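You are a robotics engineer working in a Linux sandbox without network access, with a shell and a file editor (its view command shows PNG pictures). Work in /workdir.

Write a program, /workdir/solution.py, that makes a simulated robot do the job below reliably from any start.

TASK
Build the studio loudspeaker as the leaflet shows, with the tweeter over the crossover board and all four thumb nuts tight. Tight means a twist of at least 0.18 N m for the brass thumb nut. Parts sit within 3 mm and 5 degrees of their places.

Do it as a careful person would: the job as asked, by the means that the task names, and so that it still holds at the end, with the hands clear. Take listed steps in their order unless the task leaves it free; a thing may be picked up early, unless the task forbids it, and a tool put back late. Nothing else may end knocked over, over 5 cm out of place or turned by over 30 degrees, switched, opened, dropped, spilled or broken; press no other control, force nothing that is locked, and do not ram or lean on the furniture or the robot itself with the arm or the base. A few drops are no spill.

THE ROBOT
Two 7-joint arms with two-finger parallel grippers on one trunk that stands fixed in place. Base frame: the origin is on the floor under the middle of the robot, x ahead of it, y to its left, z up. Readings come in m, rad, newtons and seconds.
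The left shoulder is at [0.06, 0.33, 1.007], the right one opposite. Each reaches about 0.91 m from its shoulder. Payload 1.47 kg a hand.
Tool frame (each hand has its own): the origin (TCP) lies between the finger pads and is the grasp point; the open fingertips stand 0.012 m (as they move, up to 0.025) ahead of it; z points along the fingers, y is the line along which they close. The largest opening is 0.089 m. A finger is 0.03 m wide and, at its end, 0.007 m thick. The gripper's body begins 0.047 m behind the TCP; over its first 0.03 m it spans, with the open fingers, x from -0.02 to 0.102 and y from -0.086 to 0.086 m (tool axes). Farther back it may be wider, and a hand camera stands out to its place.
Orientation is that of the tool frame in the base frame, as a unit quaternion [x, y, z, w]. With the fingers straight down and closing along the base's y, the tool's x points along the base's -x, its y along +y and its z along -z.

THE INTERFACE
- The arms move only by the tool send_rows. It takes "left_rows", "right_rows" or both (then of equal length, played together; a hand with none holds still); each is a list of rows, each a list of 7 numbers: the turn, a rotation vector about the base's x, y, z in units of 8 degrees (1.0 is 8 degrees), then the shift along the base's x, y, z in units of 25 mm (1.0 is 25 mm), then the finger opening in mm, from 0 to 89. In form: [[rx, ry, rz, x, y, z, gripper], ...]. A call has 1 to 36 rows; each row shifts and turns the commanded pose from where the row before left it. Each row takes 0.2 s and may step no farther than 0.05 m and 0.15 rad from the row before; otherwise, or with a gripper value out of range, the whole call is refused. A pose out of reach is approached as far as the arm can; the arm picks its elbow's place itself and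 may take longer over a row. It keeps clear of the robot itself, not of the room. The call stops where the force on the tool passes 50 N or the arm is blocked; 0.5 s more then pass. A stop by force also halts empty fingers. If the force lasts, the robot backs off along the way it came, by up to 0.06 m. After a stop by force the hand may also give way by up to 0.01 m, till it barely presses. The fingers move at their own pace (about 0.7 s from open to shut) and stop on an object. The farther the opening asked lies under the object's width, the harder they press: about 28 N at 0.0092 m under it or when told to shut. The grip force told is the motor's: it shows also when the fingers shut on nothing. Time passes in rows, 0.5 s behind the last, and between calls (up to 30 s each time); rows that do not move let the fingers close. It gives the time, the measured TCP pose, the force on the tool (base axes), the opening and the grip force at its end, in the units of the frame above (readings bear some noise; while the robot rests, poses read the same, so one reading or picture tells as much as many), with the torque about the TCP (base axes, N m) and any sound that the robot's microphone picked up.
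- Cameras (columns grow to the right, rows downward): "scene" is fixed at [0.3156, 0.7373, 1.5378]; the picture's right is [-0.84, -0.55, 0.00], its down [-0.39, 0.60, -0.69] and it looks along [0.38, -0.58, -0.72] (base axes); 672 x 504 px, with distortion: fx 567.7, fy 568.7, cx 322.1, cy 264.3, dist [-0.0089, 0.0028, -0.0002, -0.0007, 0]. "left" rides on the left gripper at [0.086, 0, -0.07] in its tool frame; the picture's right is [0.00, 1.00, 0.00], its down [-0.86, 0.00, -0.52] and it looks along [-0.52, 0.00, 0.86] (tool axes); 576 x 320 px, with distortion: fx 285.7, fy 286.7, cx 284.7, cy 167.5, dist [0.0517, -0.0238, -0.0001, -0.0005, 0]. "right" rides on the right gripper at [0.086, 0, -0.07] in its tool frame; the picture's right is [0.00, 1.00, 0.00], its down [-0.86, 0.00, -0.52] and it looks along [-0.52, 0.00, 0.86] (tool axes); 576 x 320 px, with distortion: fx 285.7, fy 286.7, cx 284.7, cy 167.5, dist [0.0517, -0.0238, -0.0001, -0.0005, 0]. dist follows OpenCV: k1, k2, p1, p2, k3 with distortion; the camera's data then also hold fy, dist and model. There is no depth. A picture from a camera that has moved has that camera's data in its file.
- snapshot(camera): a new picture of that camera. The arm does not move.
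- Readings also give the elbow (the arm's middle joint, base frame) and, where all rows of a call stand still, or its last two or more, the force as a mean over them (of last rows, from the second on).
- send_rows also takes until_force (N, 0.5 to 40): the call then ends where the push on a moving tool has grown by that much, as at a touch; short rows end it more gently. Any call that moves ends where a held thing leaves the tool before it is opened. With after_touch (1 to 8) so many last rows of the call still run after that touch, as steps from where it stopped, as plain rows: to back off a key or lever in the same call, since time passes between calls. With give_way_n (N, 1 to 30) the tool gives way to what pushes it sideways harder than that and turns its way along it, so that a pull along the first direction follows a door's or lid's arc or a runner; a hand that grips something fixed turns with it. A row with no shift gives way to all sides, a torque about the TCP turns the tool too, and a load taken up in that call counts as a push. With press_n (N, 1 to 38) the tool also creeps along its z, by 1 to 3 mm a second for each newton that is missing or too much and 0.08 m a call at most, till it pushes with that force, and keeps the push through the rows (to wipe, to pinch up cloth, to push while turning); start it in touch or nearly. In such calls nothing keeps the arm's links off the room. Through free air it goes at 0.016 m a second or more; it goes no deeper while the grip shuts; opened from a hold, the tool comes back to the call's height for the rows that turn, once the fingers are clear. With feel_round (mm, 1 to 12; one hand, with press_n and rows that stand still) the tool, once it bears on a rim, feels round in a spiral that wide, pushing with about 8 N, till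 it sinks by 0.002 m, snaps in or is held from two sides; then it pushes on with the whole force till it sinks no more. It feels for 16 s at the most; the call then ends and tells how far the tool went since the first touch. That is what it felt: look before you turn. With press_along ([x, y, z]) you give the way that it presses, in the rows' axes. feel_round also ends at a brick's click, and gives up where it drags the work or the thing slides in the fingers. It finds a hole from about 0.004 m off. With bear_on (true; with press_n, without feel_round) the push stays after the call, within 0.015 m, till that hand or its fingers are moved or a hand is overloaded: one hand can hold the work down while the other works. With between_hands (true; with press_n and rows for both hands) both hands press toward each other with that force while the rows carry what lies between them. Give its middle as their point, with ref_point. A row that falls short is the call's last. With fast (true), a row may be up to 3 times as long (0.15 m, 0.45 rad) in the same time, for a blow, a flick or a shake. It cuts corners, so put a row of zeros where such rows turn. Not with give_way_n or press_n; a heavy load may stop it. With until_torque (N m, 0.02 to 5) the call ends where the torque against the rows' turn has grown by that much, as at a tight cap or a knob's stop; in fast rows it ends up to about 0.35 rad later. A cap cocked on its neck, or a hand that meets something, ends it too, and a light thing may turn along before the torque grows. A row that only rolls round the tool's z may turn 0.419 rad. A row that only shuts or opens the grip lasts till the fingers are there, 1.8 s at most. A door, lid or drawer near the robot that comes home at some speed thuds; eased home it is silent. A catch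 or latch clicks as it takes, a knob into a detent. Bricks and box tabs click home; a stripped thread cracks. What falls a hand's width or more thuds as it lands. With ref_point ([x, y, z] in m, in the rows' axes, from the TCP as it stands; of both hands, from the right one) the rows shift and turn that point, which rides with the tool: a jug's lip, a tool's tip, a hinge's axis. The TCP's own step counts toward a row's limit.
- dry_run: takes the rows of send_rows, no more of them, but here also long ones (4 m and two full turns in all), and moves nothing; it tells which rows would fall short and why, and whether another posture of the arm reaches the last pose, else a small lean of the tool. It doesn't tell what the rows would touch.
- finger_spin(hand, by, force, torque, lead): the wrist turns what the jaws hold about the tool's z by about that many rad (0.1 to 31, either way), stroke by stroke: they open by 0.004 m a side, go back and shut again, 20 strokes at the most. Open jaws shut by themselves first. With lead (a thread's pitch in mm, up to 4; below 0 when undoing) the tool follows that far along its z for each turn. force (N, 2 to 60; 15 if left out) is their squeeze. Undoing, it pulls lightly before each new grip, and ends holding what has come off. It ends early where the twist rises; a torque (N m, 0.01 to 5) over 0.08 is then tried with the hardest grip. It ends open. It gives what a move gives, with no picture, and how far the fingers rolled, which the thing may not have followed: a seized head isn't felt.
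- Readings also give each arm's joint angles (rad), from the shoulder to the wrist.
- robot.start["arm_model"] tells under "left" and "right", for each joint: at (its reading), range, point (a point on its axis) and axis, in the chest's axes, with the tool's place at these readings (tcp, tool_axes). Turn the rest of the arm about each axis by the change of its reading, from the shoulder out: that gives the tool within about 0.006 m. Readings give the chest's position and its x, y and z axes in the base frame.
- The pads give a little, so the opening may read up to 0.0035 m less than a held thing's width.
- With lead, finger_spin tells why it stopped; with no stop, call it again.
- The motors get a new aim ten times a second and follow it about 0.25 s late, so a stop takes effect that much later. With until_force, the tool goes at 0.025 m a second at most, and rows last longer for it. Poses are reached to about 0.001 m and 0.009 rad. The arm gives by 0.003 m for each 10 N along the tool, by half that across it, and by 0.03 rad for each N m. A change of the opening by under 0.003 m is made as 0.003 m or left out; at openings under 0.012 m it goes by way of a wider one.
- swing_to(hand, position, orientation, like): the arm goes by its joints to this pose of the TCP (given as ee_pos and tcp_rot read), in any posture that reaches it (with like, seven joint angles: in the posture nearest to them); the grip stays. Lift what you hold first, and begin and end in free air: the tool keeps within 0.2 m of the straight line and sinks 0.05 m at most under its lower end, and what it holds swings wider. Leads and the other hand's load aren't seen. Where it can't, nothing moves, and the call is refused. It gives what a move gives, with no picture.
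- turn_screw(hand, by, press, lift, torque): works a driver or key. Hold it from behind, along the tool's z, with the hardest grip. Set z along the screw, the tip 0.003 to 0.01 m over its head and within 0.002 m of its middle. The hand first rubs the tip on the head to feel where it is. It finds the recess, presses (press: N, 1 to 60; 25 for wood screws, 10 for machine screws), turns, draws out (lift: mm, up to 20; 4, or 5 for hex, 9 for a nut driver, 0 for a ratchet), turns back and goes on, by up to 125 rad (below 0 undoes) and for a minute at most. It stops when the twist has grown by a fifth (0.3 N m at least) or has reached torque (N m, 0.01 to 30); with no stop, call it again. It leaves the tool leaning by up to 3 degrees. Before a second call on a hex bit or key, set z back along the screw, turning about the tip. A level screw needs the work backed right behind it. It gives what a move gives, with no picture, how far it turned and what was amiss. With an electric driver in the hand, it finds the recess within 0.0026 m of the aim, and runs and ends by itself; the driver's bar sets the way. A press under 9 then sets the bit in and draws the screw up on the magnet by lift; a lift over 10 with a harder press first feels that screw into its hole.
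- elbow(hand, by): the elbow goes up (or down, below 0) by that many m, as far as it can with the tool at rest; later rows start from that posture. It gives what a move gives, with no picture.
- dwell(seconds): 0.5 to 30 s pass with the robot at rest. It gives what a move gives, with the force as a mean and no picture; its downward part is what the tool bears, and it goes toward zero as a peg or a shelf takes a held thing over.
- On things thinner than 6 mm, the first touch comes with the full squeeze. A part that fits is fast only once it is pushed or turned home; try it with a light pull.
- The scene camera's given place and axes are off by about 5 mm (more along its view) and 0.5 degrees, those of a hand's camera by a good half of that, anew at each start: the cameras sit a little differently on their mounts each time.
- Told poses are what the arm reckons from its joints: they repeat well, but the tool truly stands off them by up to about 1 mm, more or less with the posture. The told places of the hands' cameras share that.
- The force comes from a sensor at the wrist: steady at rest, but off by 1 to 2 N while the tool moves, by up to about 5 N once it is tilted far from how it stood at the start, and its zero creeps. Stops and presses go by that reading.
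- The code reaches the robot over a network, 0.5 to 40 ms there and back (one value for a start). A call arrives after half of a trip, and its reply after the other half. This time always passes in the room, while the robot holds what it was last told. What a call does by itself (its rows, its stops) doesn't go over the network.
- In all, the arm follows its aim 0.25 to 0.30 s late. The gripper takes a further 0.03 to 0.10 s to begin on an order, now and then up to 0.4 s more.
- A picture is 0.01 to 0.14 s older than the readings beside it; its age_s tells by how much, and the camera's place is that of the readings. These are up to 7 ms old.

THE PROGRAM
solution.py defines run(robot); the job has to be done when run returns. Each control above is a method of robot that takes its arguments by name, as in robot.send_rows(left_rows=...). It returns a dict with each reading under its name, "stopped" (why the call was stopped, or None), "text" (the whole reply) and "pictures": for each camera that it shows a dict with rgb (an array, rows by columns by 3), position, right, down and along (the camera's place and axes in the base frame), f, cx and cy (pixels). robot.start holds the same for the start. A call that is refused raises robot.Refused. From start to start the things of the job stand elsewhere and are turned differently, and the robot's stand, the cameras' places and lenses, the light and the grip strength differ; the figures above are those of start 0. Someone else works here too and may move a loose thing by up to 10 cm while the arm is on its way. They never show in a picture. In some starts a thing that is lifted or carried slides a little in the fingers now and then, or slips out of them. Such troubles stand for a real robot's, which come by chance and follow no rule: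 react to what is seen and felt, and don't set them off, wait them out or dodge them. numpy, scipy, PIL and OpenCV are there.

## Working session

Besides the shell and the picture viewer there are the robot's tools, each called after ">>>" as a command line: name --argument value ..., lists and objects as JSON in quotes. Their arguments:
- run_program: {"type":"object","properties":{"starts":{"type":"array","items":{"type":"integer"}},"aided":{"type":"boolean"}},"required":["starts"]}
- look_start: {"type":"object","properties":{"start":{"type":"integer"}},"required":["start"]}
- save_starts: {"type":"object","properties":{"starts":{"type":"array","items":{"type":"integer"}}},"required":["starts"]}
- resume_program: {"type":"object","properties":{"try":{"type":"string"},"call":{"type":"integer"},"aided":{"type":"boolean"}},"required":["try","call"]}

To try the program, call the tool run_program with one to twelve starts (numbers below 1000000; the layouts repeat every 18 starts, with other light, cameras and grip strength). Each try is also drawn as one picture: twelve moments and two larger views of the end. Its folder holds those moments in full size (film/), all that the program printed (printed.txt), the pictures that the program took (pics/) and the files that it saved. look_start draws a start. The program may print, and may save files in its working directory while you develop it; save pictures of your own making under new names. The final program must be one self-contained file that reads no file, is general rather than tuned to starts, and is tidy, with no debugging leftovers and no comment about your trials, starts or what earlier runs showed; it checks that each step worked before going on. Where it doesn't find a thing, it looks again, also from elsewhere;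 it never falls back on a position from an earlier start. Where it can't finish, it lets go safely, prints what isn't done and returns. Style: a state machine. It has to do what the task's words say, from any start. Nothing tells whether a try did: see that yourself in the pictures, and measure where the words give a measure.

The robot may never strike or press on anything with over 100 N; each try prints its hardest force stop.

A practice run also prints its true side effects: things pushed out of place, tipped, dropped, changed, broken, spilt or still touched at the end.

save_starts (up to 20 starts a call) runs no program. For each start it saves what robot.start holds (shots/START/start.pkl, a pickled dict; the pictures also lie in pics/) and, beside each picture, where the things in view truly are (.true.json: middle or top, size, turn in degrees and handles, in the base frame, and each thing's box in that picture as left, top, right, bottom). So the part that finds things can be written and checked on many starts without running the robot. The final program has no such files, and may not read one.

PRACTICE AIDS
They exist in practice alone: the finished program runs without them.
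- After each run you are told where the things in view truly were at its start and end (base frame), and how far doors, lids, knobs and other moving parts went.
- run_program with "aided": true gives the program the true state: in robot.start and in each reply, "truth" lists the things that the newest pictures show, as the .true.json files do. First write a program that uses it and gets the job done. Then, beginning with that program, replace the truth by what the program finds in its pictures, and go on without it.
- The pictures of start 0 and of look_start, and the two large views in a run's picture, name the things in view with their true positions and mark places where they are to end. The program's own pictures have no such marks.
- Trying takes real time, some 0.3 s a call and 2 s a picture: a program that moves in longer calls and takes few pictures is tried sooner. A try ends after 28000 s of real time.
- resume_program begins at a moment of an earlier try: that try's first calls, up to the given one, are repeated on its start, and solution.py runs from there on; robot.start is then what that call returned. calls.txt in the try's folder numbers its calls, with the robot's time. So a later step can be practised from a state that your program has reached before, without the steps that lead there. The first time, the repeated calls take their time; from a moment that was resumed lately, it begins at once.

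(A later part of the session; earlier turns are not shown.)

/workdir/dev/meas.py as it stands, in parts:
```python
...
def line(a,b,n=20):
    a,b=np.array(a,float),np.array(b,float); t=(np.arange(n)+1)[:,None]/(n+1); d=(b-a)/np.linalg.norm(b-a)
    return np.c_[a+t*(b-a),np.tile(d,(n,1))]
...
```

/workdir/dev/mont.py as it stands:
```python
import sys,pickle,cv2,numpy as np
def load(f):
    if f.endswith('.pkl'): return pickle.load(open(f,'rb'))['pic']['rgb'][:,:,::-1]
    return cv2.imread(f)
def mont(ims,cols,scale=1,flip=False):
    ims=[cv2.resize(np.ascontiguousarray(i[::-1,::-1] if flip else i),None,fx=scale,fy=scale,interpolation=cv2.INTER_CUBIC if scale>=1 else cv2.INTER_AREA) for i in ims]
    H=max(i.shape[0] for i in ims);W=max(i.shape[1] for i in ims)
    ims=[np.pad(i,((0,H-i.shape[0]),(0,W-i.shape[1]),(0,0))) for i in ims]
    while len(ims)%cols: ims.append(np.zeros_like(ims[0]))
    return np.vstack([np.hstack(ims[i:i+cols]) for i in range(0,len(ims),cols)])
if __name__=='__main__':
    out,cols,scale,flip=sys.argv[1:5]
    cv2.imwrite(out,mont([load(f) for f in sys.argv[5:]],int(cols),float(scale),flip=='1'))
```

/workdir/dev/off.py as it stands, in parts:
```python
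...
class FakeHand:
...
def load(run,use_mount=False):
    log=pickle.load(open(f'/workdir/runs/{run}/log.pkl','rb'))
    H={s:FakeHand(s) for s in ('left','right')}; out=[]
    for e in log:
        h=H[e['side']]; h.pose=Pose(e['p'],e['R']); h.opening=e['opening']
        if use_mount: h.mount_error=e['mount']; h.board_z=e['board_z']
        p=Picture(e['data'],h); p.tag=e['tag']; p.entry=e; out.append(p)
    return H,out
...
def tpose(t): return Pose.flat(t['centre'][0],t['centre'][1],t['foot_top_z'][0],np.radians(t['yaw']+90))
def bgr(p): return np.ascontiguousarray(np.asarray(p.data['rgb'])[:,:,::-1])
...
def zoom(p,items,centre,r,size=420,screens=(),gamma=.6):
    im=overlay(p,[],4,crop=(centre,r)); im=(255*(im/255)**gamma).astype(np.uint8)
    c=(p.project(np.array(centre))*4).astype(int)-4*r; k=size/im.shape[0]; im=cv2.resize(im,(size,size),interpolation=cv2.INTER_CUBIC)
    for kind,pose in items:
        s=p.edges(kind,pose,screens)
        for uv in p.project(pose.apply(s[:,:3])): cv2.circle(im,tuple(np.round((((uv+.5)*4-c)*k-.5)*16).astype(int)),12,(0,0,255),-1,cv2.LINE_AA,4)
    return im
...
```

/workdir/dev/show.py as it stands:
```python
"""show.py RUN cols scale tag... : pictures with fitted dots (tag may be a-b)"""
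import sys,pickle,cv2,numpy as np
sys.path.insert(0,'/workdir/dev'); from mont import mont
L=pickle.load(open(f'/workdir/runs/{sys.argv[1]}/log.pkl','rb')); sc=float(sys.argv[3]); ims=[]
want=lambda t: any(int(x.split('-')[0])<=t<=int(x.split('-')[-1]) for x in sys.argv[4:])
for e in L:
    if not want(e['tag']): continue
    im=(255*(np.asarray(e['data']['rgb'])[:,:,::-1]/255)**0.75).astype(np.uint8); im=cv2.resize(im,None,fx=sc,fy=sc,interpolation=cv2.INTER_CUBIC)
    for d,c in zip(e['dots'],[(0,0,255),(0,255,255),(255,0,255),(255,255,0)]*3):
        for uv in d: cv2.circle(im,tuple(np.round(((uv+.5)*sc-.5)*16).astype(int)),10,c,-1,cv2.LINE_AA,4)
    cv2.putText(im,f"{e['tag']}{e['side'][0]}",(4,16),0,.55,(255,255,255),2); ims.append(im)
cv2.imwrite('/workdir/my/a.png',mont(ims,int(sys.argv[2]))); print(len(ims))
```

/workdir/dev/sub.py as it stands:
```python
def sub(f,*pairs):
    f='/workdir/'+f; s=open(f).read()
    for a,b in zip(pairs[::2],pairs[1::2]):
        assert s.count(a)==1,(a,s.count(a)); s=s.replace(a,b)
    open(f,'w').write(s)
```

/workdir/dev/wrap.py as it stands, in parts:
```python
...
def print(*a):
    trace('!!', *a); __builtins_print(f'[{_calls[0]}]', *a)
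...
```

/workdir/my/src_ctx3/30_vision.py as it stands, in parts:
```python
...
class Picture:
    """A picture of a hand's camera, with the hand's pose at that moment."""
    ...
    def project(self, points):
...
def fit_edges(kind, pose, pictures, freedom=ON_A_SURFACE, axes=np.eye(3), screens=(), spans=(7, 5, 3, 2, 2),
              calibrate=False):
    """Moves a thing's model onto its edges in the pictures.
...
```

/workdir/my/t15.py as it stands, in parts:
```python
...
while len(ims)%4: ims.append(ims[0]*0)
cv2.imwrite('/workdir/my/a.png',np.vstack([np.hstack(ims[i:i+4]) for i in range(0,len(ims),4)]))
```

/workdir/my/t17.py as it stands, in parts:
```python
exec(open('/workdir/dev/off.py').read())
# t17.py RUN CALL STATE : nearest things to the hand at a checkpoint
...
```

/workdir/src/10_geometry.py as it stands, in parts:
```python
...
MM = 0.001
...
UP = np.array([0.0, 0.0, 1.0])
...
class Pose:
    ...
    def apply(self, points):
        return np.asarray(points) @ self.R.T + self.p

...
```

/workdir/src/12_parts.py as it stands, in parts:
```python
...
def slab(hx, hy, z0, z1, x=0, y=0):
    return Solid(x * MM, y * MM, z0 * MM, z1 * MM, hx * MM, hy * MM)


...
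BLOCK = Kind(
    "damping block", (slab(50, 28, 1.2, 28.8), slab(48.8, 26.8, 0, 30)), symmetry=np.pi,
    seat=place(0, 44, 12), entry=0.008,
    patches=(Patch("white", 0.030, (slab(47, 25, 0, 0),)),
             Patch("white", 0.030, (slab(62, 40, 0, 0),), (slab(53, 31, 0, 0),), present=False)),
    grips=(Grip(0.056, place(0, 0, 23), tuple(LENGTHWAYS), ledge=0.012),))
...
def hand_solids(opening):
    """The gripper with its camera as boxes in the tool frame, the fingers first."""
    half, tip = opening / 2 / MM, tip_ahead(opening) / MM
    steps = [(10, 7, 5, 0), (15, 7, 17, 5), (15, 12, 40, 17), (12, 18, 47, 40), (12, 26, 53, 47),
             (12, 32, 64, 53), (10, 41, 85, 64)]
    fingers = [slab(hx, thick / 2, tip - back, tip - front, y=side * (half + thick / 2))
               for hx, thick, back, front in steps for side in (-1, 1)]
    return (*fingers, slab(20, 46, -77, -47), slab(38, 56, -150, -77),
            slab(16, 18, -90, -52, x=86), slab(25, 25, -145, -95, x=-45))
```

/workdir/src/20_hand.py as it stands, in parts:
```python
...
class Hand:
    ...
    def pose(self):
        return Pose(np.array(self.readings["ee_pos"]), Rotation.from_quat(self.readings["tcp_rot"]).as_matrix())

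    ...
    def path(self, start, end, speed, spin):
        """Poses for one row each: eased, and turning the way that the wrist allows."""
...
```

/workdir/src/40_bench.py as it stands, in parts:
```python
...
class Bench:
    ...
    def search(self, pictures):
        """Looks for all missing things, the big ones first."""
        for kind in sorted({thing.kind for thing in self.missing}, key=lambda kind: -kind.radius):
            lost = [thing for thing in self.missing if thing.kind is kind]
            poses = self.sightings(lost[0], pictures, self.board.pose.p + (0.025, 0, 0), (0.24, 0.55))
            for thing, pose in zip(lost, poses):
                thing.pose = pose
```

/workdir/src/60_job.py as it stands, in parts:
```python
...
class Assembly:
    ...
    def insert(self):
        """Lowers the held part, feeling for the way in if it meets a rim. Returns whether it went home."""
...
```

```bash
cd /workdir && cat > my/t18.py <<'E'
exec(open('/workdir/dev/off.py').read())
D=pickle.load(open('/workdir/runs/022_start0/hand.pkl','rb')); ims=[]
for name,p,R,o,d in D:
    h=FakeHand('left'); h.pose=Pose(p,R); h.opening=o; P=Picture(d,h)
    k=3; u,v=np.meshgrid(np.arange(-110,110,1/k),np.arange(-150,40,1/k))
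    loc=np.stack([0*u,u,v],-1) if name=='back' else np.stack([u,0*u,v],-1)
    loc=loc+np.array(eval(sys.argv[1]))
    at=P.project(h.pose.apply(loc*MM)).astype(np.float32)
    im=cv2.remap(bgr(P),at,None,cv2.INTER_CUBIC); im=(255*(im/255)**.6).astype(np.uint8)
    for s in hand_solids(o):
        a,b=((s.y,s.hy) if name=='back' else (s.x,s.hx))
        cv2.rectangle(im,(int(((a-b)/MM+110)*k),int((s.z0/MM+150)*k)),(int(((a+b)/MM+110)*k),int((s.z1/MM+150)*k)),(0,0,255),1)
    for g in range(-100,101,20): cv2.line(im,((g+110)*k,0),((g+110)*k,8),(0,255,255),1)
    cv2.putText(im,f'{name} {o*1e3:.0f}',(4,30),0,.6,(0,255,255),2); ims.append(im)
cv2.imwrite('/workdir/my/a.png',np.vstack([np.hstack(ims[0:3:2]),np.hstack(ims[3:5])]))
E
python3 my/t18.py "(0,0,0)"
```

```text
(no output)
```

View /workdir/my/a.png

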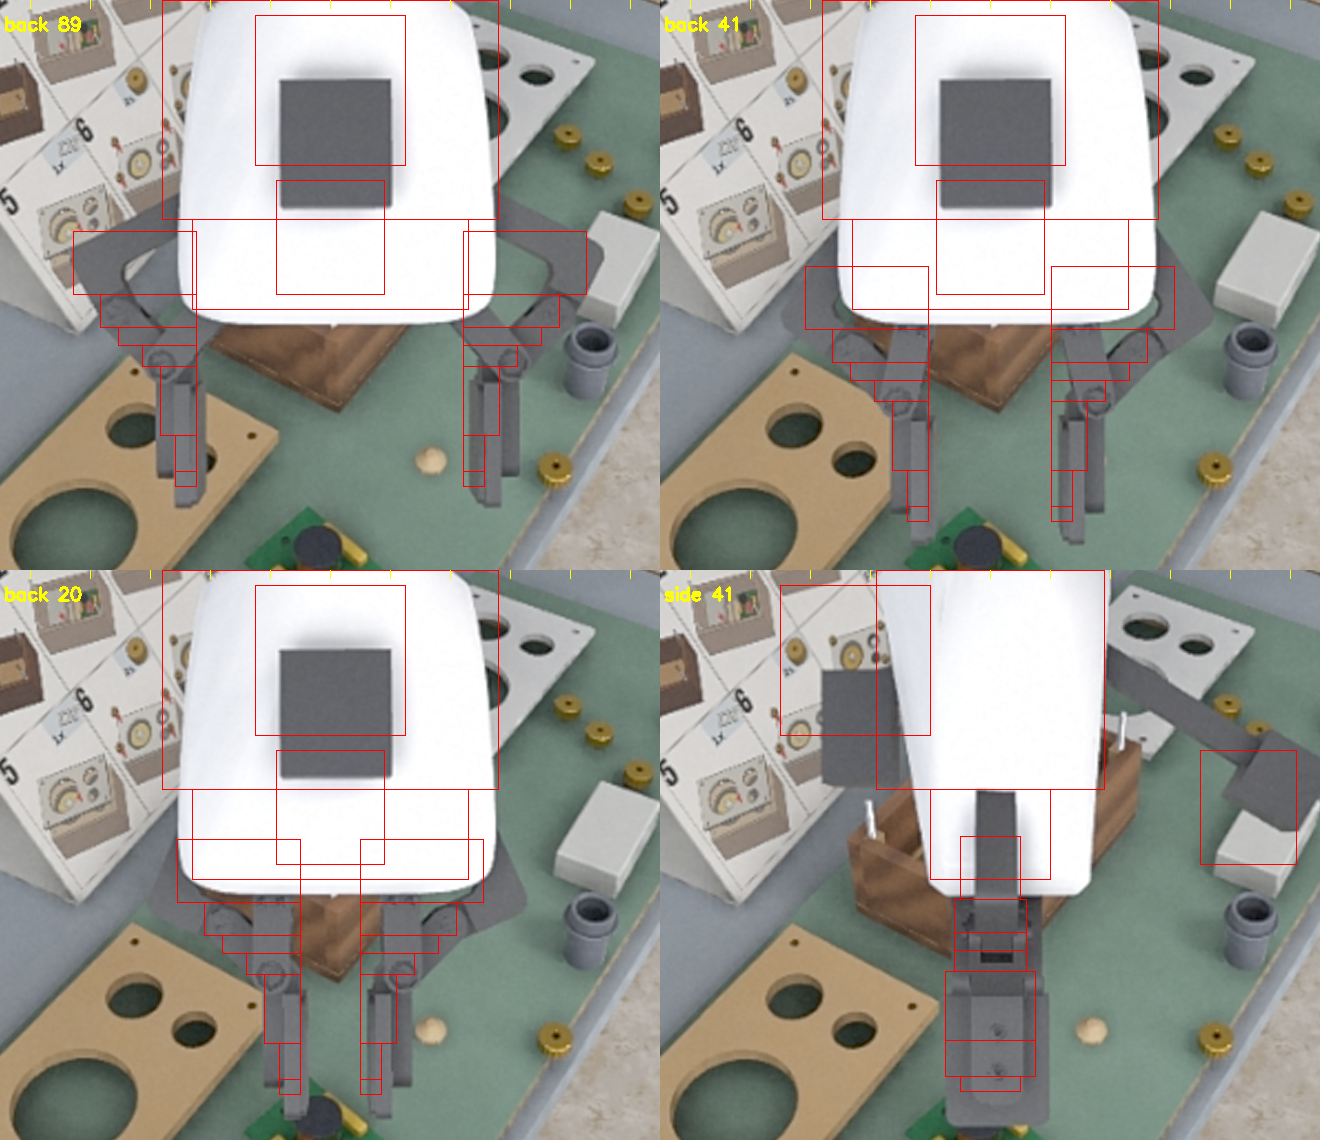

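```bash
cd /workdir && cp -r src my/src_ctx4
python3 - <<'E'
import sys; sys.path.insert(0,'/workdir/dev')
from sub import sub
sub('src/12_parts.py','''    steps = [(10, 7, 5, 0), (15, 7, 17, 5), (15, 12, 40, 17), (12, 18, 47, 40), (12, 26, 53, 47),
             (12, 32, 64, 53), (10, 41, 85, 64)]
''','''    knuckle = 57 - 0.3 * half
    steps = [(10, 7, 5, 0), (15, 7, 17, 5), (15, 12, 40, 17), (12, 0.43 * knuckle, 47, 40),
             (12, 0.6 * knuckle, 53, 47), (12, 0.8 * knuckle, 60, 53), (8, knuckle, 90, 60)]
''','''    return (*fingers, slab(20, 46, -77, -47), slab(38, 56, -150, -77),
            slab(16, 18, -90, -52, x=86), slab(25, 25, -145, -95, x=-45))''','''    return (*fingers, slab(25, 50, -77, -47, x=4), slab(38, 54, -150, -77),
            slab(16, 18, -100, -55, x=86), slab(18, 18, -125, -80, x=-39))''')
E
sed -n '/FIT damping/,/check/p' runs/020_start17/trace.txt | cut -c1-170; grep -h -A14 "FIT damping" runs/020_start{2,3,4,5,6,8,9,10}/trace.txt | grep "  load" | cut -c1-150 | head -30
```

```text
[91] FIT damping block (0.516,0.129,t0) left h-88/24>h0/24 ease 5.8 to (0.644,0.067,t0)
[91] == TAKE
[95]   look again 0.61 130 [-1.1  -0.22 -1.5 ] -0.56   ERR [-0.2 -0.7 -1.9] t0
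[98]   look again 0.7 230 [ 1.03 -0.03 -1.32] 0.89   ERR [ 0.8 -0.7 -3.3] t0
[101]   grip 0.0559 21.9 [-0.8 -1.1 -0.7] [ 0.26  0.18 -0.32]
[103]   lifted 0.0559 [-0.9 -0.9 -1.1] [0.1, -0.16, 0.03]
[103] == FIT
[105]   load 0.96 52 [ 0.7426 -0.0211 -0.0062] [-0.    0.04 -0.07]
[105]   load 0.96 52 [ 0.801  -0.0201 -0.0441] [ 0.01  0.23 -0.08]   ERR [ 1.   0.1 -2.9] t0
[105]   work 0.88 424 [0.4458 0.1481 0.5276] 0.07   ERR [ 0.5  0.1 -1.3] t0
[105]   align [  -0.61   -0.02 -117.45] [ 0.01 -0.06  0.03]
[112]   load 0.75 52 [0.02 0.18 0.01] [-0. -0.  0.]
[112]   load 0.98 52 [0.02 0.33 0.21] [-0.03 -0.06  0.13]
[112]   SLID   ERR [ 1.2  0.2 -2.9] t0
[112]   work 0.77 622 [ 0.19 -0.03 -0.03] -0.06   ERR [ 0.7  0.1 -1.3] t0
[112]   align [ 0.3123 -0.0176  0.5032] [-0.27 -0.23  0.16]
[113]   short by 10.8 [-0.7 -0.7 -0.5] [ 0.29 -1.58]
[114]     ~ send_rows None | 
[114]   felt; short by 6.897 [ 0.5 -3.8  6.2] [-1.41 -2.08]
[115]   missed None [-1.61  2.22 -5.3 ] [-0.3684  0.1124  0.6398]
[117]   load 0.98 52 [-0.18 -0.33  0.01] [ 0.   -0.02 -0.15]
[117]   load 0.98 52 [-0.22 -0.28  0.09] [ 0.04  0.   -0.22]   ERR [ 1.1  0.1 -2.9] t0
[117]   work 0.89 428 [ 0.01  0.34 -0.08] 0.03   ERR [ 0.7 -0.6 -1.4] t0
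[117]   align [  -0.55    0.29 -118.5 ] [ 0.04 -0.14 -0.01]
[120]   load 0.06 52 [0.03 0.14 0.01] [-0. -0.  0.]
[120]   load 0.96 52 [ 0.4328  0.3983 -0.0825] [-0.04 -0.17  0.24]
[120]   SLID   ERR [ 0.9 -0.2 -3.3] t0
[120]   work 0.74 624 [ 0.25  0.   -0.02] -0.09   ERR [ 1.  -0.6 -1.4] t0
[120]   align [-0.04  0.58 -0.19] [ 0.09 -0.19  0.15]
[126]   load 0.54 52 [-0.03 -0.18 -0.01] [ 0.  0. -0.]
[126]   load 0.96 52 [-0.3219 -0.2778 -0.0479] [ 0.04 -0.09 -0.26]
[126]   SLID   ERR [ 1.2 -0.5 -3. ] t0
[126]   align [ 0.6552 -0.0759 -0.4159] [ 0.07 -0.06 -0.23]
[131]   load 0.96 52 [0.02 0.04 0.  ] [-0.  0.  0.]
[131]   load 0.96 52 [ 0.11  0.02 -0.1 ] [-0.01 -0.04  0.08]   ERR [ 0.7 -0.7 -3. ] t0
[131]   align [ 0.14  0.07 -0.42] [ 0.11 -0.17  0.13]
[132]   short by 13.32 [-0.8 -1.5 -0.1] [ 0.4594 -0.5676]
[133]     ~ send_rows stopped in row 2 (left hand): it sank and bears again, or is held from two sides; the commanded pose is now the measured one | 
[133]   felt; short by 2.62 [-1.1 -0.4  1.1] [ 0.46 -3.17]
[137] == CHECK
[140]   work 0.72 1325 [-0.25  0.4   0.41] 0.1   ERR [ 0.7 -0.2 -1. ] t0
[140]   check 0.72 249 [-1.6  -0.52 -3.55] [2.03 0.49 0.03]   ERR [ 0.1 -0.2 -4.6] t0   ERR [ 0.1 -0.2 -4.6] t0
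[44]   load 0.7 83 [0.6466 0.3504 0.1236] [-0.    0.06  0.01]
[44]   load 0.82 83 [0.35 0.28 1.16] [-0.01  1.72  0.12]   ERR [-0.6  0.2  0. ] t0
[49]   load 0.5 82 [-0.03 -0.17 -0.01] [ 0. -0. -0.]
[49]   load 0.83 81 [-1.28 -0.35 -0.09] [ 0.03 -0.52 -0.01]
[45]   load 0.74 81 [0.05 0.54 0.08] [-0.   -0.03 -0.11]
[45]   load 0.71 83 [-0.352   0.4361  0.6441] [-0.01  0.72  0.03]   ERR [ 0.2 -0.8 -1.9] t0
[52]   load 0.92 39 [-0.    0.01  0.01] [ 0. -0. -0.]
[52]   load 0.97 40 [-0.03  0.03  0.27] [-0.   -0.26  0.01]   ERR [ 0.1 -0.2 -2.1] t0
[45]   load 0.73 84 [-1.77  0.42 -0.14] [ 0.   -0.04  0.1 ]
[45]   load 0.72 85 [-2.03  0.4  -0.09] [0.   0.37 0.14]   ERR [-0.3 -0.1 -1.7] t0
[49]   load 0.95 41 [ 0.   -0.19 -0.  ] [ 0.  0. -0.]
[49]   load 1 40 [ 0.09 -0.27  0.03] [ 0.01 -0.09 -0.09]   ERR [-1.1 -0.  -1. ] t0
[98]   load 0.7 90 [-0.01 -0.67  0.03] [ 0.01  0.08 -0.14]
[98]   load 0.74 92 [ 0.7329 -0.7055  0.5851] [ 0.02  0.79 -0.03]   ERR [-1.2  0.4 -0.8] t0
[104]   load 0.92 51 [ 0.   -0.15 -0.01] [0. 0. 0.]
[104]   load 0.88 57 [-1.63 -0.28 -0.29] [0.01 0.27 0.17]   ERR [-1.8  0.8 -0.2] t0
[87]   load 0.74 86 [ 0.06  0.3  -0.06] [-0.    0.04  0.01]
[87]   load 0.74 86 [ 0.1   0.29 -0.15] [-0.03  0.04  0.02]   ERR [-0.3  0.3  1.6] t0
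[91]   load 1 34 [ 0.   -0.14 -0.  ] [ 0.  0. -0.]
[91]   load 1 34 [ 0.06 -0.22 -0.08] [0.01 0.01 0.03]   ERR [-0.1  0.9  1.6] t0
[91]   load 0.72 87 [0.4105 0.1744 0.2037] [-0.   -0.05  0.4 ]
[91]   load 0.76 87 [0.3001 0.2091 0.7333] [-0.03 -0.15  0.45]   ERR [-0.8 -0.  -1.3] t0
[100]   load 0.8 49 [-0.    0.14  0.01] [-0. -0. -0.]
[100]   load 0.92 49 [-0.03  0.26  0.42] [-0.01 -0.17 -0.  ]   ERR [-0.9  0.3 -1. ] t0
[45]   load 0.69 78 [ 0.7148 -0.6433  0.1544] [0.   0.04 0.16]
[45]   load 0.85 79 [ 0.28 -0.45  1.35] [ 0.02  1.73 -0.14]   ERR [-0.4  1.5 -2.6] t0
[52]   load 0.63 79 [-0.02 -0.18 -0.01] [ 0. -0. -0.]
[52]   load 0.82 76 [-0.75 -0.36 -1.11] [ 0.01 -1.15  0.13]   ERR [-0.6  1.  -2.7] t0
[158]   load 0.52 89 [-0.03  0.35  0.14] [ 0.   -0.1   0.18]
[158]   load 0.74 90 [-0.3882  0.5381  1.0276] [-0.04  0.28  0.08]
```

```bash
cd /workdir && python3 dev/show.py 020_start17 2 1.15 112 120 130-137
```

```text
3
```

View /workdir/my/a.png

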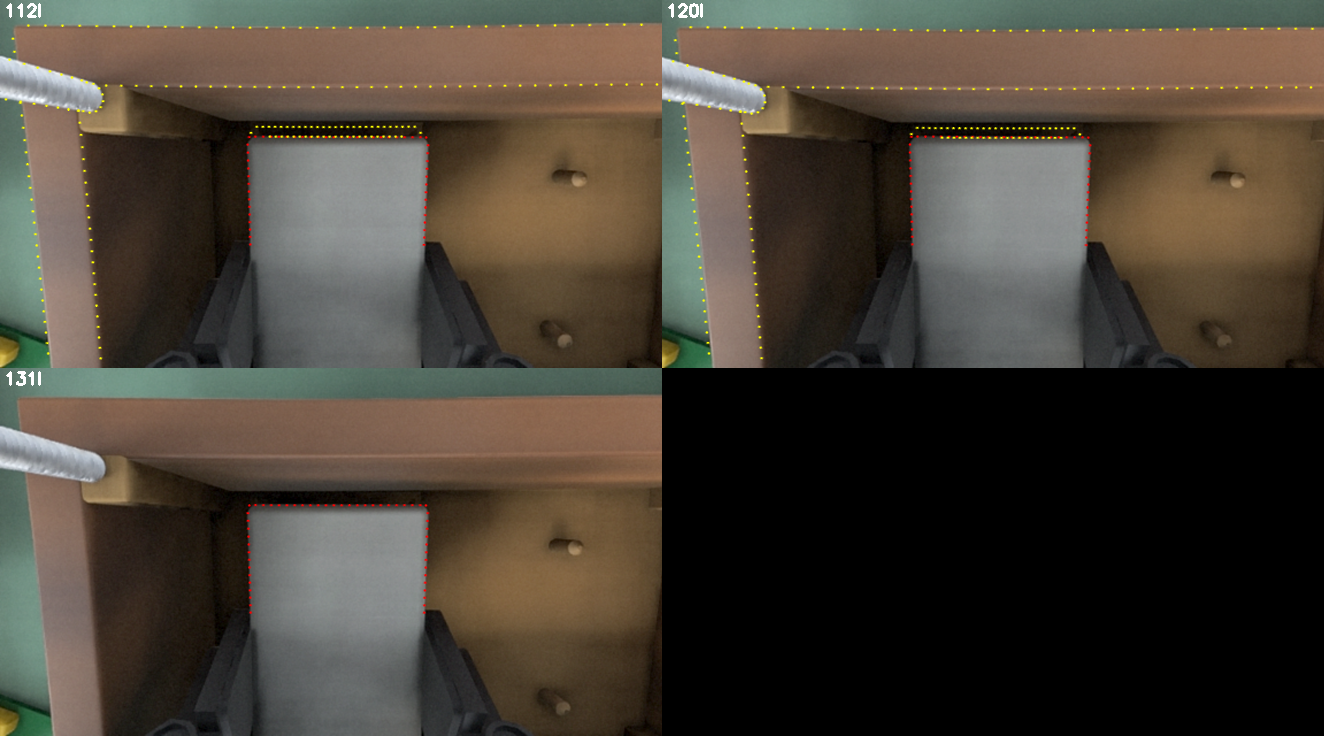

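```bash
cd /workdir && cat > my/t19.py <<'E'
exec(open('/workdir/dev/off.py').read())
ims=[]
for a in sys.argv[1:]:
    run,tag=a.split(':'); H,P=load(run,True); p=[q for q in P if q.tag<=int(tag)][-1]; p.hand.mount_error=p.entry['mount']
    t=[t for t in p.entry['truth'] if 'block' in t['name']][0]; print(t)
    pose=tpose(t); f=fit_edges(BLOCK,pose,[p],[.002,.002,1e-5,1e-5,1e-5,.02],spans=(4,3,2)); print(f.quality,(f.pose.p-pose.p)/MM)
    ims.append(zoom(p,[(BLOCK,f.pose)],pose.p+UP*.015,130,660,gamma=.8))
cv2.imwrite('/workdir/my/a.png',np.hstack(ims))
E
python3 my/t19.py 020_start17:98 020_start17:140
```

```text
{'name': 'damping block', 'centre': [0.515, 0.129, 0.767], 'size': [0.056, 0.1, 0.03], 'yaw': -177.0, 'tilt': 0, 'foot_top_z': [0.752, 0.782]}
0.7448979591836735 [ 1.6678 -0.6289  0.0001]
{'name': 'damping block', 'centre': [0.643, 0.067, 0.779], 'size': [0.056, 0.1, 0.03], 'yaw': -90.0, 'tilt': 0, 'foot_top_z': [0.764, 0.794]}
0.7054794520547946 [-1.0854  0.7271  0.    ]
```

View /workdir/my/a.png

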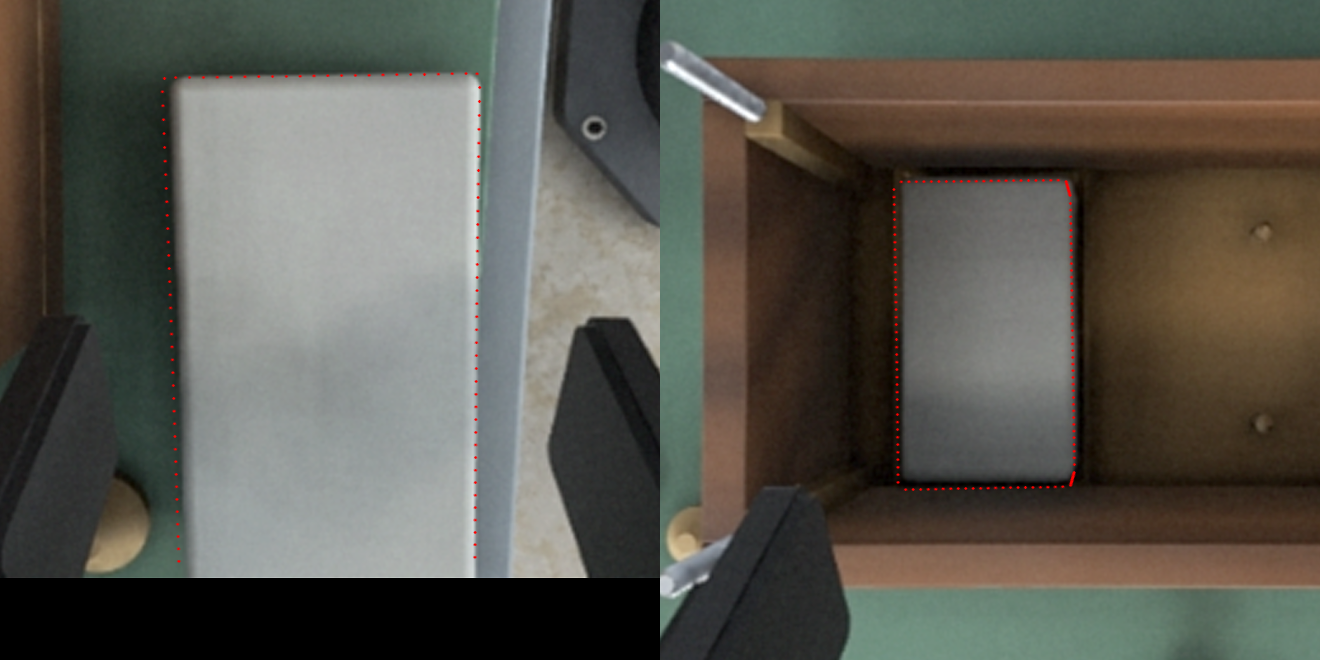

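```bash
cd /workdir && for r in runs/020_start*; do awk '/FIT [a-z]/{m=$3" "$4" "$6" "$7} /short by/{print m, $0}' $r/trace.txt | sed "s/^/${r#runs/020_start} /"; done | grep -v nut | sort -k2,2 -s | cut -c1-150
```

```text
10 baffle board left h14/16>h14/16 [217]   short by 0.3688 [ 0.3  0.1 -1.2] [ 0.4207 -0.5874]
17 baffle board left h14/0>h14/0 [194]   short by 0.6066 [-0.9 -0.1 -1.8] [-0.3134  0.5733]
2 baffle board left h14/8>h14/8 [189]   short by 0.5995 [-0.2 -0.3 -1.7] [ 0.3  -0.14]
3 baffle board left h14/8>h15/8 [156]   short by -0.2192 [ 0.   0.  -1.1] [ 0.12 -0.4 ]
4 baffle board left h14/0>h14/0 [148]   short by 0.02855 [-0.1 -0.3 -1.7] [ 0.22 -0.02]
5 baffle board left h14/8>h14/8 [165]   short by 39.05 [-0.6  0.5 -0.8] [-0.16  0.11]
5 baffle board left h14/8>h14/8 [166]   felt; short by 17.75 [ 0.3 -0.1  0.5] [ 2.04 -0.89]
5 baffle board left h14/8>h14/8 [181]   short by 38.87 [ 0.9  0.3 -1.2] [0.4638 0.3918]
5 baffle board left h14/8>h14/8 [182]   felt; short by 0.9721 [-0.5 -0.1  0.5] [2.26 1.39]
6 baffle board left h14/8>h14/8 [187]   short by 0.3942 [0.7 0.4 0.1] [0.16 0.04]
8 baffle board left h14/0>h13/0 [161]   short by 0.002417 [ 0.8 -0.6 -1.3] [-0.6778  0.2118]
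9 baffle board left h14/8>h14/8 [179]   short by -0.409 [-0.1 -0.7  1.4] [-0.3258  0.3001]
10 bass port (0.490,0.300,t0) left [308]   short by 0.445 [-0.7  1.2  4.3] [ 0.8503 -0.1833]
17 bass port (0.603,0.370,t0) left [309]   short by 0.5268 [-0.5 -0.5  0. ] [-0.18 -0.15]
2 bass port (0.531,0.180,t0) left [269]   short by 1.181 [-0.2 -0.2  1.1] [0.3775 0.0762]
3 bass port (0.522,0.142,t0) right [241]   short by 0.2393 [0.1 0.1 0.6] [0.6517 0.6403]
4 bass port (0.591,-0.234,t0) right [252]   short by 0.1038 [0.3 0.4 0.2] [ 0.8574 -0.0906]
5 bass port (0.485,-0.028,t0) right [259]   short by 41.29 [ 0.7 -0.8  0.9] [0.08 0.28]
5 bass port (0.485,-0.028,t0) right [260]   felt; short by -0.412 [ 0.9 -1.6  0.9] [-0.32  2.48]
6 bass port (0.521,0.136,t0) left [265]   short by 0.4405 [0.7 0.7 0.7] [ 0.5208 -0.2699]
8 bass port (0.598,0.188,t0) left [290]   short by -0.3269 [ 0.3 -0.7  0.3] [ 0.09 -0.2 ]
9 bass port (0.509,-0.048,t0) right [254]   short by 41.51 [-0.7 -0.3  0.4] [0.5771 0.3126]
9 bass port (0.509,-0.048,t0) right [255]   felt; short by -1.787 [-1.2  0.2  0.5] [ 2.38 -2.29]
10 crossover board right h46/0>h60/0 [187]   short by -0.3934 [-0.2 -0.3  0.2] [0.7843 0.091 ]
17 crossover board left h8/0>h-60/0 [165]   short by 0.5258 [-0.7  0.8  0. ] [ 0.5916 -0.0782]
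2 crossover board right h-42/8>h60/8 [85]   short by -0.1309 [-0.2  0.  -0.1] [-0.3483  0.1332]
3 crossover board left h-6/8>h-89/8 [125]   short by 0.674 [0.1 0.3 0.6] [0.7323 0.3587]
4 crossover board left h-60/0>h-60/0 [118]   short by 0.4286 [-0.6  0.3  0.7] [ 0.7554 -0.2485]
5 crossover board left h1/8>h-90/8 [138]   short by 0.5861 [-0.1 -0.6  0.6] [ 0.4445 -0.6326]
6 crossover board left h-40/8>h-90/8 [152]   short by 0.06582 [0.5 0.6 0.2] [ 0.8318 -0.1011]
8 crossover board left h19/0>h-60/0 [126]   short by 0.3284 [-0.3 -0.1  0.6] [0.6833 0.0545]
9 crossover board right h57/8>h90/8 [150]   short by 0.5661 [-0.3  0.3  0. ] [0.4628 0.2824]
10 damping block right h-86/0>h-0/0 [163]   short by 3.933 [-0.3 -1.4  0.2] [ 0.26 -0.41]
17 damping block left h-88/24>h0/24 [113]   short by 10.8 [-0.7 -0.7 -0.5] [ 0.29 -1.58]
17 damping block left h-88/24>h0/24 [114]   felt; short by 6.897 [ 0.5 -3.8  6.2] [-1.41 -2.08]
17 damping block left h-88/24>h0/24 [132]   short by 13.32 [-0.8 -1.5 -0.1] [ 0.4594 -0.5676]
17 damping block left h-88/24>h0/24 [133]   felt; short by 2.62 [-1.1 -0.4  1.1] [ 0.46 -3.17]
2 damping block right h27/16>h0/16 [54]   short by 5.736 [-0.4 -0.6 -0.1] [ 0.5211 -0.3836]
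2 damping block right h27/16>h0/16 [55]   felt; short by -0.9645 [ 0.4 -0.1  0.6] [-1.98 -2.28]
3 damping block left h-11/8>h-0/8 [53]   short by 4.581 [ 0.4 -1.7  0.5] [ 0.38 -1.31]
3 damping block left h-11/8>h-0/8 [54]   felt; short by -0.01948 [10.9  4.3  6.7] [ 0.18 -2.41]
4 damping block left h-81/8>h-0/8 [54]   short by 3.785 [-0.1 -0.4  0. ] [-0.3518 -0.9423]
5 damping block right h-45/8>h0/8 [105]   short by 5.987 [ 0.3 -0.8  0.7] [0.4037 0.1194]
5 damping block right h-45/8>h0/8 [106]   felt; short by -0.7131 [ 0.7 -0.3  1.7] [-1.1  -2.08]
6 damping block right h67/0>h0/0 [101]   short by 1.791 [-0.2 -1.  -0.1] [ 0.3658 -0.013 ]
8 damping block right h68/8>h-0/8 [101]   short by 5.981 [ 0.2 -0.8 -0.2] [ 0.7792 -0.6759]
8 damping block right h68/8>h-0/8 [102]   felt; short by 0.9813 [ 0.5 -0.3  1.3] [-1.62 -3.48]
9 damping block left h-59/16>h-0/16 [62]   short by 8.458 [-0.6 -1.3  0.1] [-0.03 -0.78]
9 damping block left h-59/16>h-0/16 [63]   felt; short by 0.4579 [-0.6 -1.4  1.4] [ 0.87 -3.08]
10 face plate right h14/0>h13/0 [337]   short by 0.214 [ 0.1 -0.3  0. ] [0.1  0.26]
17 face plate right h14/8>h14/8 [340]   short by 1.341 [ 0.3 -0.1  0.6] [ 0.3773 -0.549 ]
2 face plate right h14/0>h14/0 [297]   short by -0.6155 [-0.4  0.   0.2] [0.03 0.32]
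3 face plate right h14/0>h15/0 [269]   short by 9.845 [ 0.  -0.3  0.1] [-0.5716  0.1103]
3 face plate right h14/0>h15/0 [270]   felt; short by -1.255 [-0.2  0.5  1.6] [1.03 2.51]
4 face plate right h14/0>h14/0 [281]   short by 7.941 [-0.2  0.  -1.7] [-0.27  0.12]
4 face plate right h14/0>h14/0 [282]   felt; short by -2.059 [-7.5 -3.6  7.6] [ 0.3311 -0.279 ]
5 face plate right h14/0>h13/0 [289]   short by -1.765 [ 0.8 -0.9  0.8] [0.04 0.18]
6 face plate right h14/0>h14/0 [300]   short by -1.328 [0.3 0.2 0.2] [ 0.14 -0.06]
8 face plate right h14/8>h14/8 [316]   short by 1.648 [0.9 0.1 0.6] [0.4649 0.0139]
9 face plate right h14/0>h14/0 [280]   short by 0.09323 [-0.2 -0.3  0.5] [0.4892 0.0386]
10 tweeter (0.522,-0.355,t0) h0/0>h15/0 ease [280]   short by -0.2572 [ 0.6 -0.1  0.2] [-0.19 -0.3 ]
17 tweeter (0.593,-0.227,t0) h15/0>h30/0 ease [262]   short by -1.052 [ 0.7 -0.2  0.7] [0.16 0.59]
2 tweeter (0.580,-0.451,t0) h-15/0>h30/0 ease [244]   short by -0.1074 [-0.1  0.2  0.2] [0.3028 0.1333]
3 tweeter (0.577,-0.363,t0) h-0/0>h31/0 ease [217]   short by -0.1323 [ 0.  -0.1  0.4] [ 0.4318 -0.2373]
4 tweeter (0.582,-0.314,t0) h-0/0>h30/0 ease [222]   short by -0.2372 [0.5 0.6 0. ] [ 0.2  -0.19]
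5 tweeter (0.612,-0.284,t0) h0/0>h30/0 ease [236]   short by -0.2207 [ 0.5 -0.9  1. ] [0.15 0.06]
6 tweeter (0.499,-0.348,t0) h0/0>h30/0 ease [237]   short by -0.1496 [0.1 0.3 0.1] [ 0.7661 -0.0556]
8 tweeter (0.522,-0.052,t0) h165/0>h30/0 ease [256]   short by 16.11 [-1.1 -0.4 -0.1] [-0.8389 -0.5034]
8 tweeter (0.522,-0.052,t0) h165/0>h30/0 ease [257]   felt; short by -2.493 [-0.1  0.   0.6] [-0.24 -0.2 ]
9 tweeter (0.520,-0.367,t0) h-0/0>h15/0 ease [230]   short by -0.0009818 [-0.8 -0.2  0.1] [0.3629 0.2907]
10 woofer (0.591,0.332,t0) h0/0>h-30/0 ease [252]   short by -0.614 [ 0.1  0.3 -1.5] [-0.14  0.11]
17 woofer (0.555,0.489,t0) h15/0>h-30/0 ease [218]   short by -0.6943 [-1.2  0.6  0.8] [0.7336 0.0696]
2 woofer (0.529,0.393,t0) h15/0>h-30/0 ease [218]   short by -0.1308 [ 0.  -0.7 -3.1] [0.38   0.0261]
3 woofer (0.565,0.439,t0) h15/0>h-29/0 ease [184]   short by -0.1961 [ 1.  -1.1  3. ] [ 0.27 -0.53]
4 woofer (0.517,0.428,t0) h15/0>h-30/0 ease [174]   short by -0.2002 [ 0.4 -0.2 -2. ] [-0.3088 -0.3418]
5 woofer (0.523,0.434,t0) h15/0>h-30/0 ease [210]   short by -0.6898 [ 0.5  0.2 -1.9] [ 0.12 -0.48]
6 woofer (0.545,0.449,t0) h15/0>h-30/0 ease [210]   short by -1.013 [ 0.4  0.4 -1.5] [-0.5516 -0.6164]
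8 woofer (0.566,0.408,t0) h15/0>h-30/0 ease [213]   short by -1.134 [ 0.5 -0.9 -2. ] [ 0.16 -0.56]
9 woofer (0.571,0.401,t0) h15/0>h-30/0 ease [203]   short by -0.1437 [ 0.  -0.3 -1.2] [0.3658 0.6351]
```

```bash
cd /workdir && grep -h "  work" runs/020_start*/trace.txt | python3 -c "
import sys,re,numpy as np
E=[]
for l in sys.stdin:
    m=re.search(r'ERR \[(.*?)\]',l)
    if m: E.append([float(x) for x in m.group(1).split()])
E=np.array(E); print(len(E),E.mean(0),E.std(0),np.percentile(abs(E),[50,90,99,100],axis=0))"; for n in 2 10 4 5 6 9; do echo "-- $n"; grep -B9 "not on its stud" runs/020_start$n/trace.txt | grep "work\|nut \|FIT\|short" | cut -c1-140 | head -6; done
```

```text
297 [0.40942761 0.24747475 0.38922559] [1.08384775 0.93438002 1.42354601] [[0.5   0.5   0.9  ]
 [1.54  1.4   2.7  ]
 [4.304 3.404 3.932]
 [5.6   3.8   4.9  ]]
-- 2
[324]   short by 7.622 [-0.2  0.   0.6] [-0.01  0.15]
[325]   felt; short by -1.878 [0.6 0.3 0.7] [-3.11 -2.15]
[331]   work 0.63 151 [0.5  0.44 1.51] 0.01   ERR [4.3 2.5 3.9] t0
[331]   nut 0.53 55 [ 0.05 -0.19  9.37]   ERR [3.2 2.9 7.3] t0
[331] !! run_down: a nut is not on its stud
-- 10
[538]   work 0.55 334 [-2.63 -0.98  5.95] 0.89   ERR [ 0.3 -0.4  3.3] t3
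[539]   short by 9.367 [-0.4 -0.4  0.2] [0.364  0.4408]
[540]   felt; short by 2.767 [-0.9 -0.2  0.5] [-2.34 -1.96]
[546]   work 0.42 167 [-2.87 -0.93  4.76] 0.8   ERR [ 0.1 -0.4  2.1] t3
[546]   nut 0.27 55 [ 0.04 -0.28 10.98]   ERR [2.1 1.4 3.3] t3
[546] !! run_down: a nut is not on its stud
-- 4
[415]   work 0.73 471 [ 0.12 -0.14  0.13] 0.02   ERR [0.7 0.8 1.7] t0
[416]   short by 8.752 [ 0.   0.5 -0.4] [-0.3395  0.3891]
[417]   felt; short by 0.05201 [0.5 1.1 0.1] [-1.14 -2.61]
[423]   work 0.65 230 [0.03 0.81 1.  ] 0.35   ERR [0.7 1.7 2.7] t0
[423]   nut 0.33 55 [ 0.13 -0.19  7.65]   ERR [1.3 2.  4.4] t0
[423] !! run_down: a nut is not on its stud
-- 5
[406]   short by 6.584 [ 0.2 -0.9  0.3] [ 0.15 -0.25]
[407]   felt; short by -2.816 [ 0.4 -1.3  0.6] [-0.15 -4.35]
[413]   work 0.64 210 [-0.   -0.44 -0.1 ] 0.11   ERR [-0.2  3.3  2.8] t0
[413]   nut 0.25 57 [-0.03  0.03  2.47]   ERR [-1.8  3.4 -0.7] t0
[413] !! run_down: a nut is not on its stud
-- 6
[417]   work 0.48 412 [-0.16  2.97  2.2 ] 0.02   ERR [1.3 3.5 4.9] t0
[418]   short by -0.2491 [-0.8 -0.2 -1.1] [-0.23  0.02]
[424]   work 0.62 192 [-0.16  2.32  1.98] 0.12   ERR [1.3 2.9 4.7] t0
[424]   nut 0.25 55 [ 0.06 -0.1   5.02]   ERR [0.3 2.2 3.7] t0
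[424] !! run_down: a nut is not on its stud
-- 9
[346]   work 0.72 435 [-0.    0.09  0.23] -0   ERR [1.  2.  1.4] t0
[347]   short by 6.844 [-0.8 -1.  -0.2] [ 0.   -0.23]
[348]   felt; short by -1.256 [0.  0.1 0.2] [-0.8  -1.43]
[354]   work 0.68 187 [-0.45  1.78  0.74] -0.04   ERR [0.5 3.8 2.2] t0
[354]   nut 0.27 55 [ 0.17 -0.31  5.87]   ERR [0.  2.7 2. ] t0
[354] !! run_down: a nut is not on its stud
```

```bash
cd /workdir && python3 dev/show.py 020_start5 1 1.15 413 >/dev/null; cp my/a.png my/m0.png; python3 dev/show.py 020_start2 1 1.15 331 >/dev/null; cp my/a.png my/m1.png; python3 dev/show.py 020_start10 1 1.15 546 >/dev/null; cp my/a.png my/m2.png;  python3 dev/show.py 020_start6 1 1.15 424 > /dev/null; python3 -c "
import cv2,numpy as np
a=[cv2.imread(f'/workdir/my/{n}.png') for n in ('m0','m1','m2','a')]
cv2.imwrite('/workdir/my/a.png',np.vstack([np.hstack(a[:2]),np.hstack(a[2:])]))"
```

```text
(no output)
```

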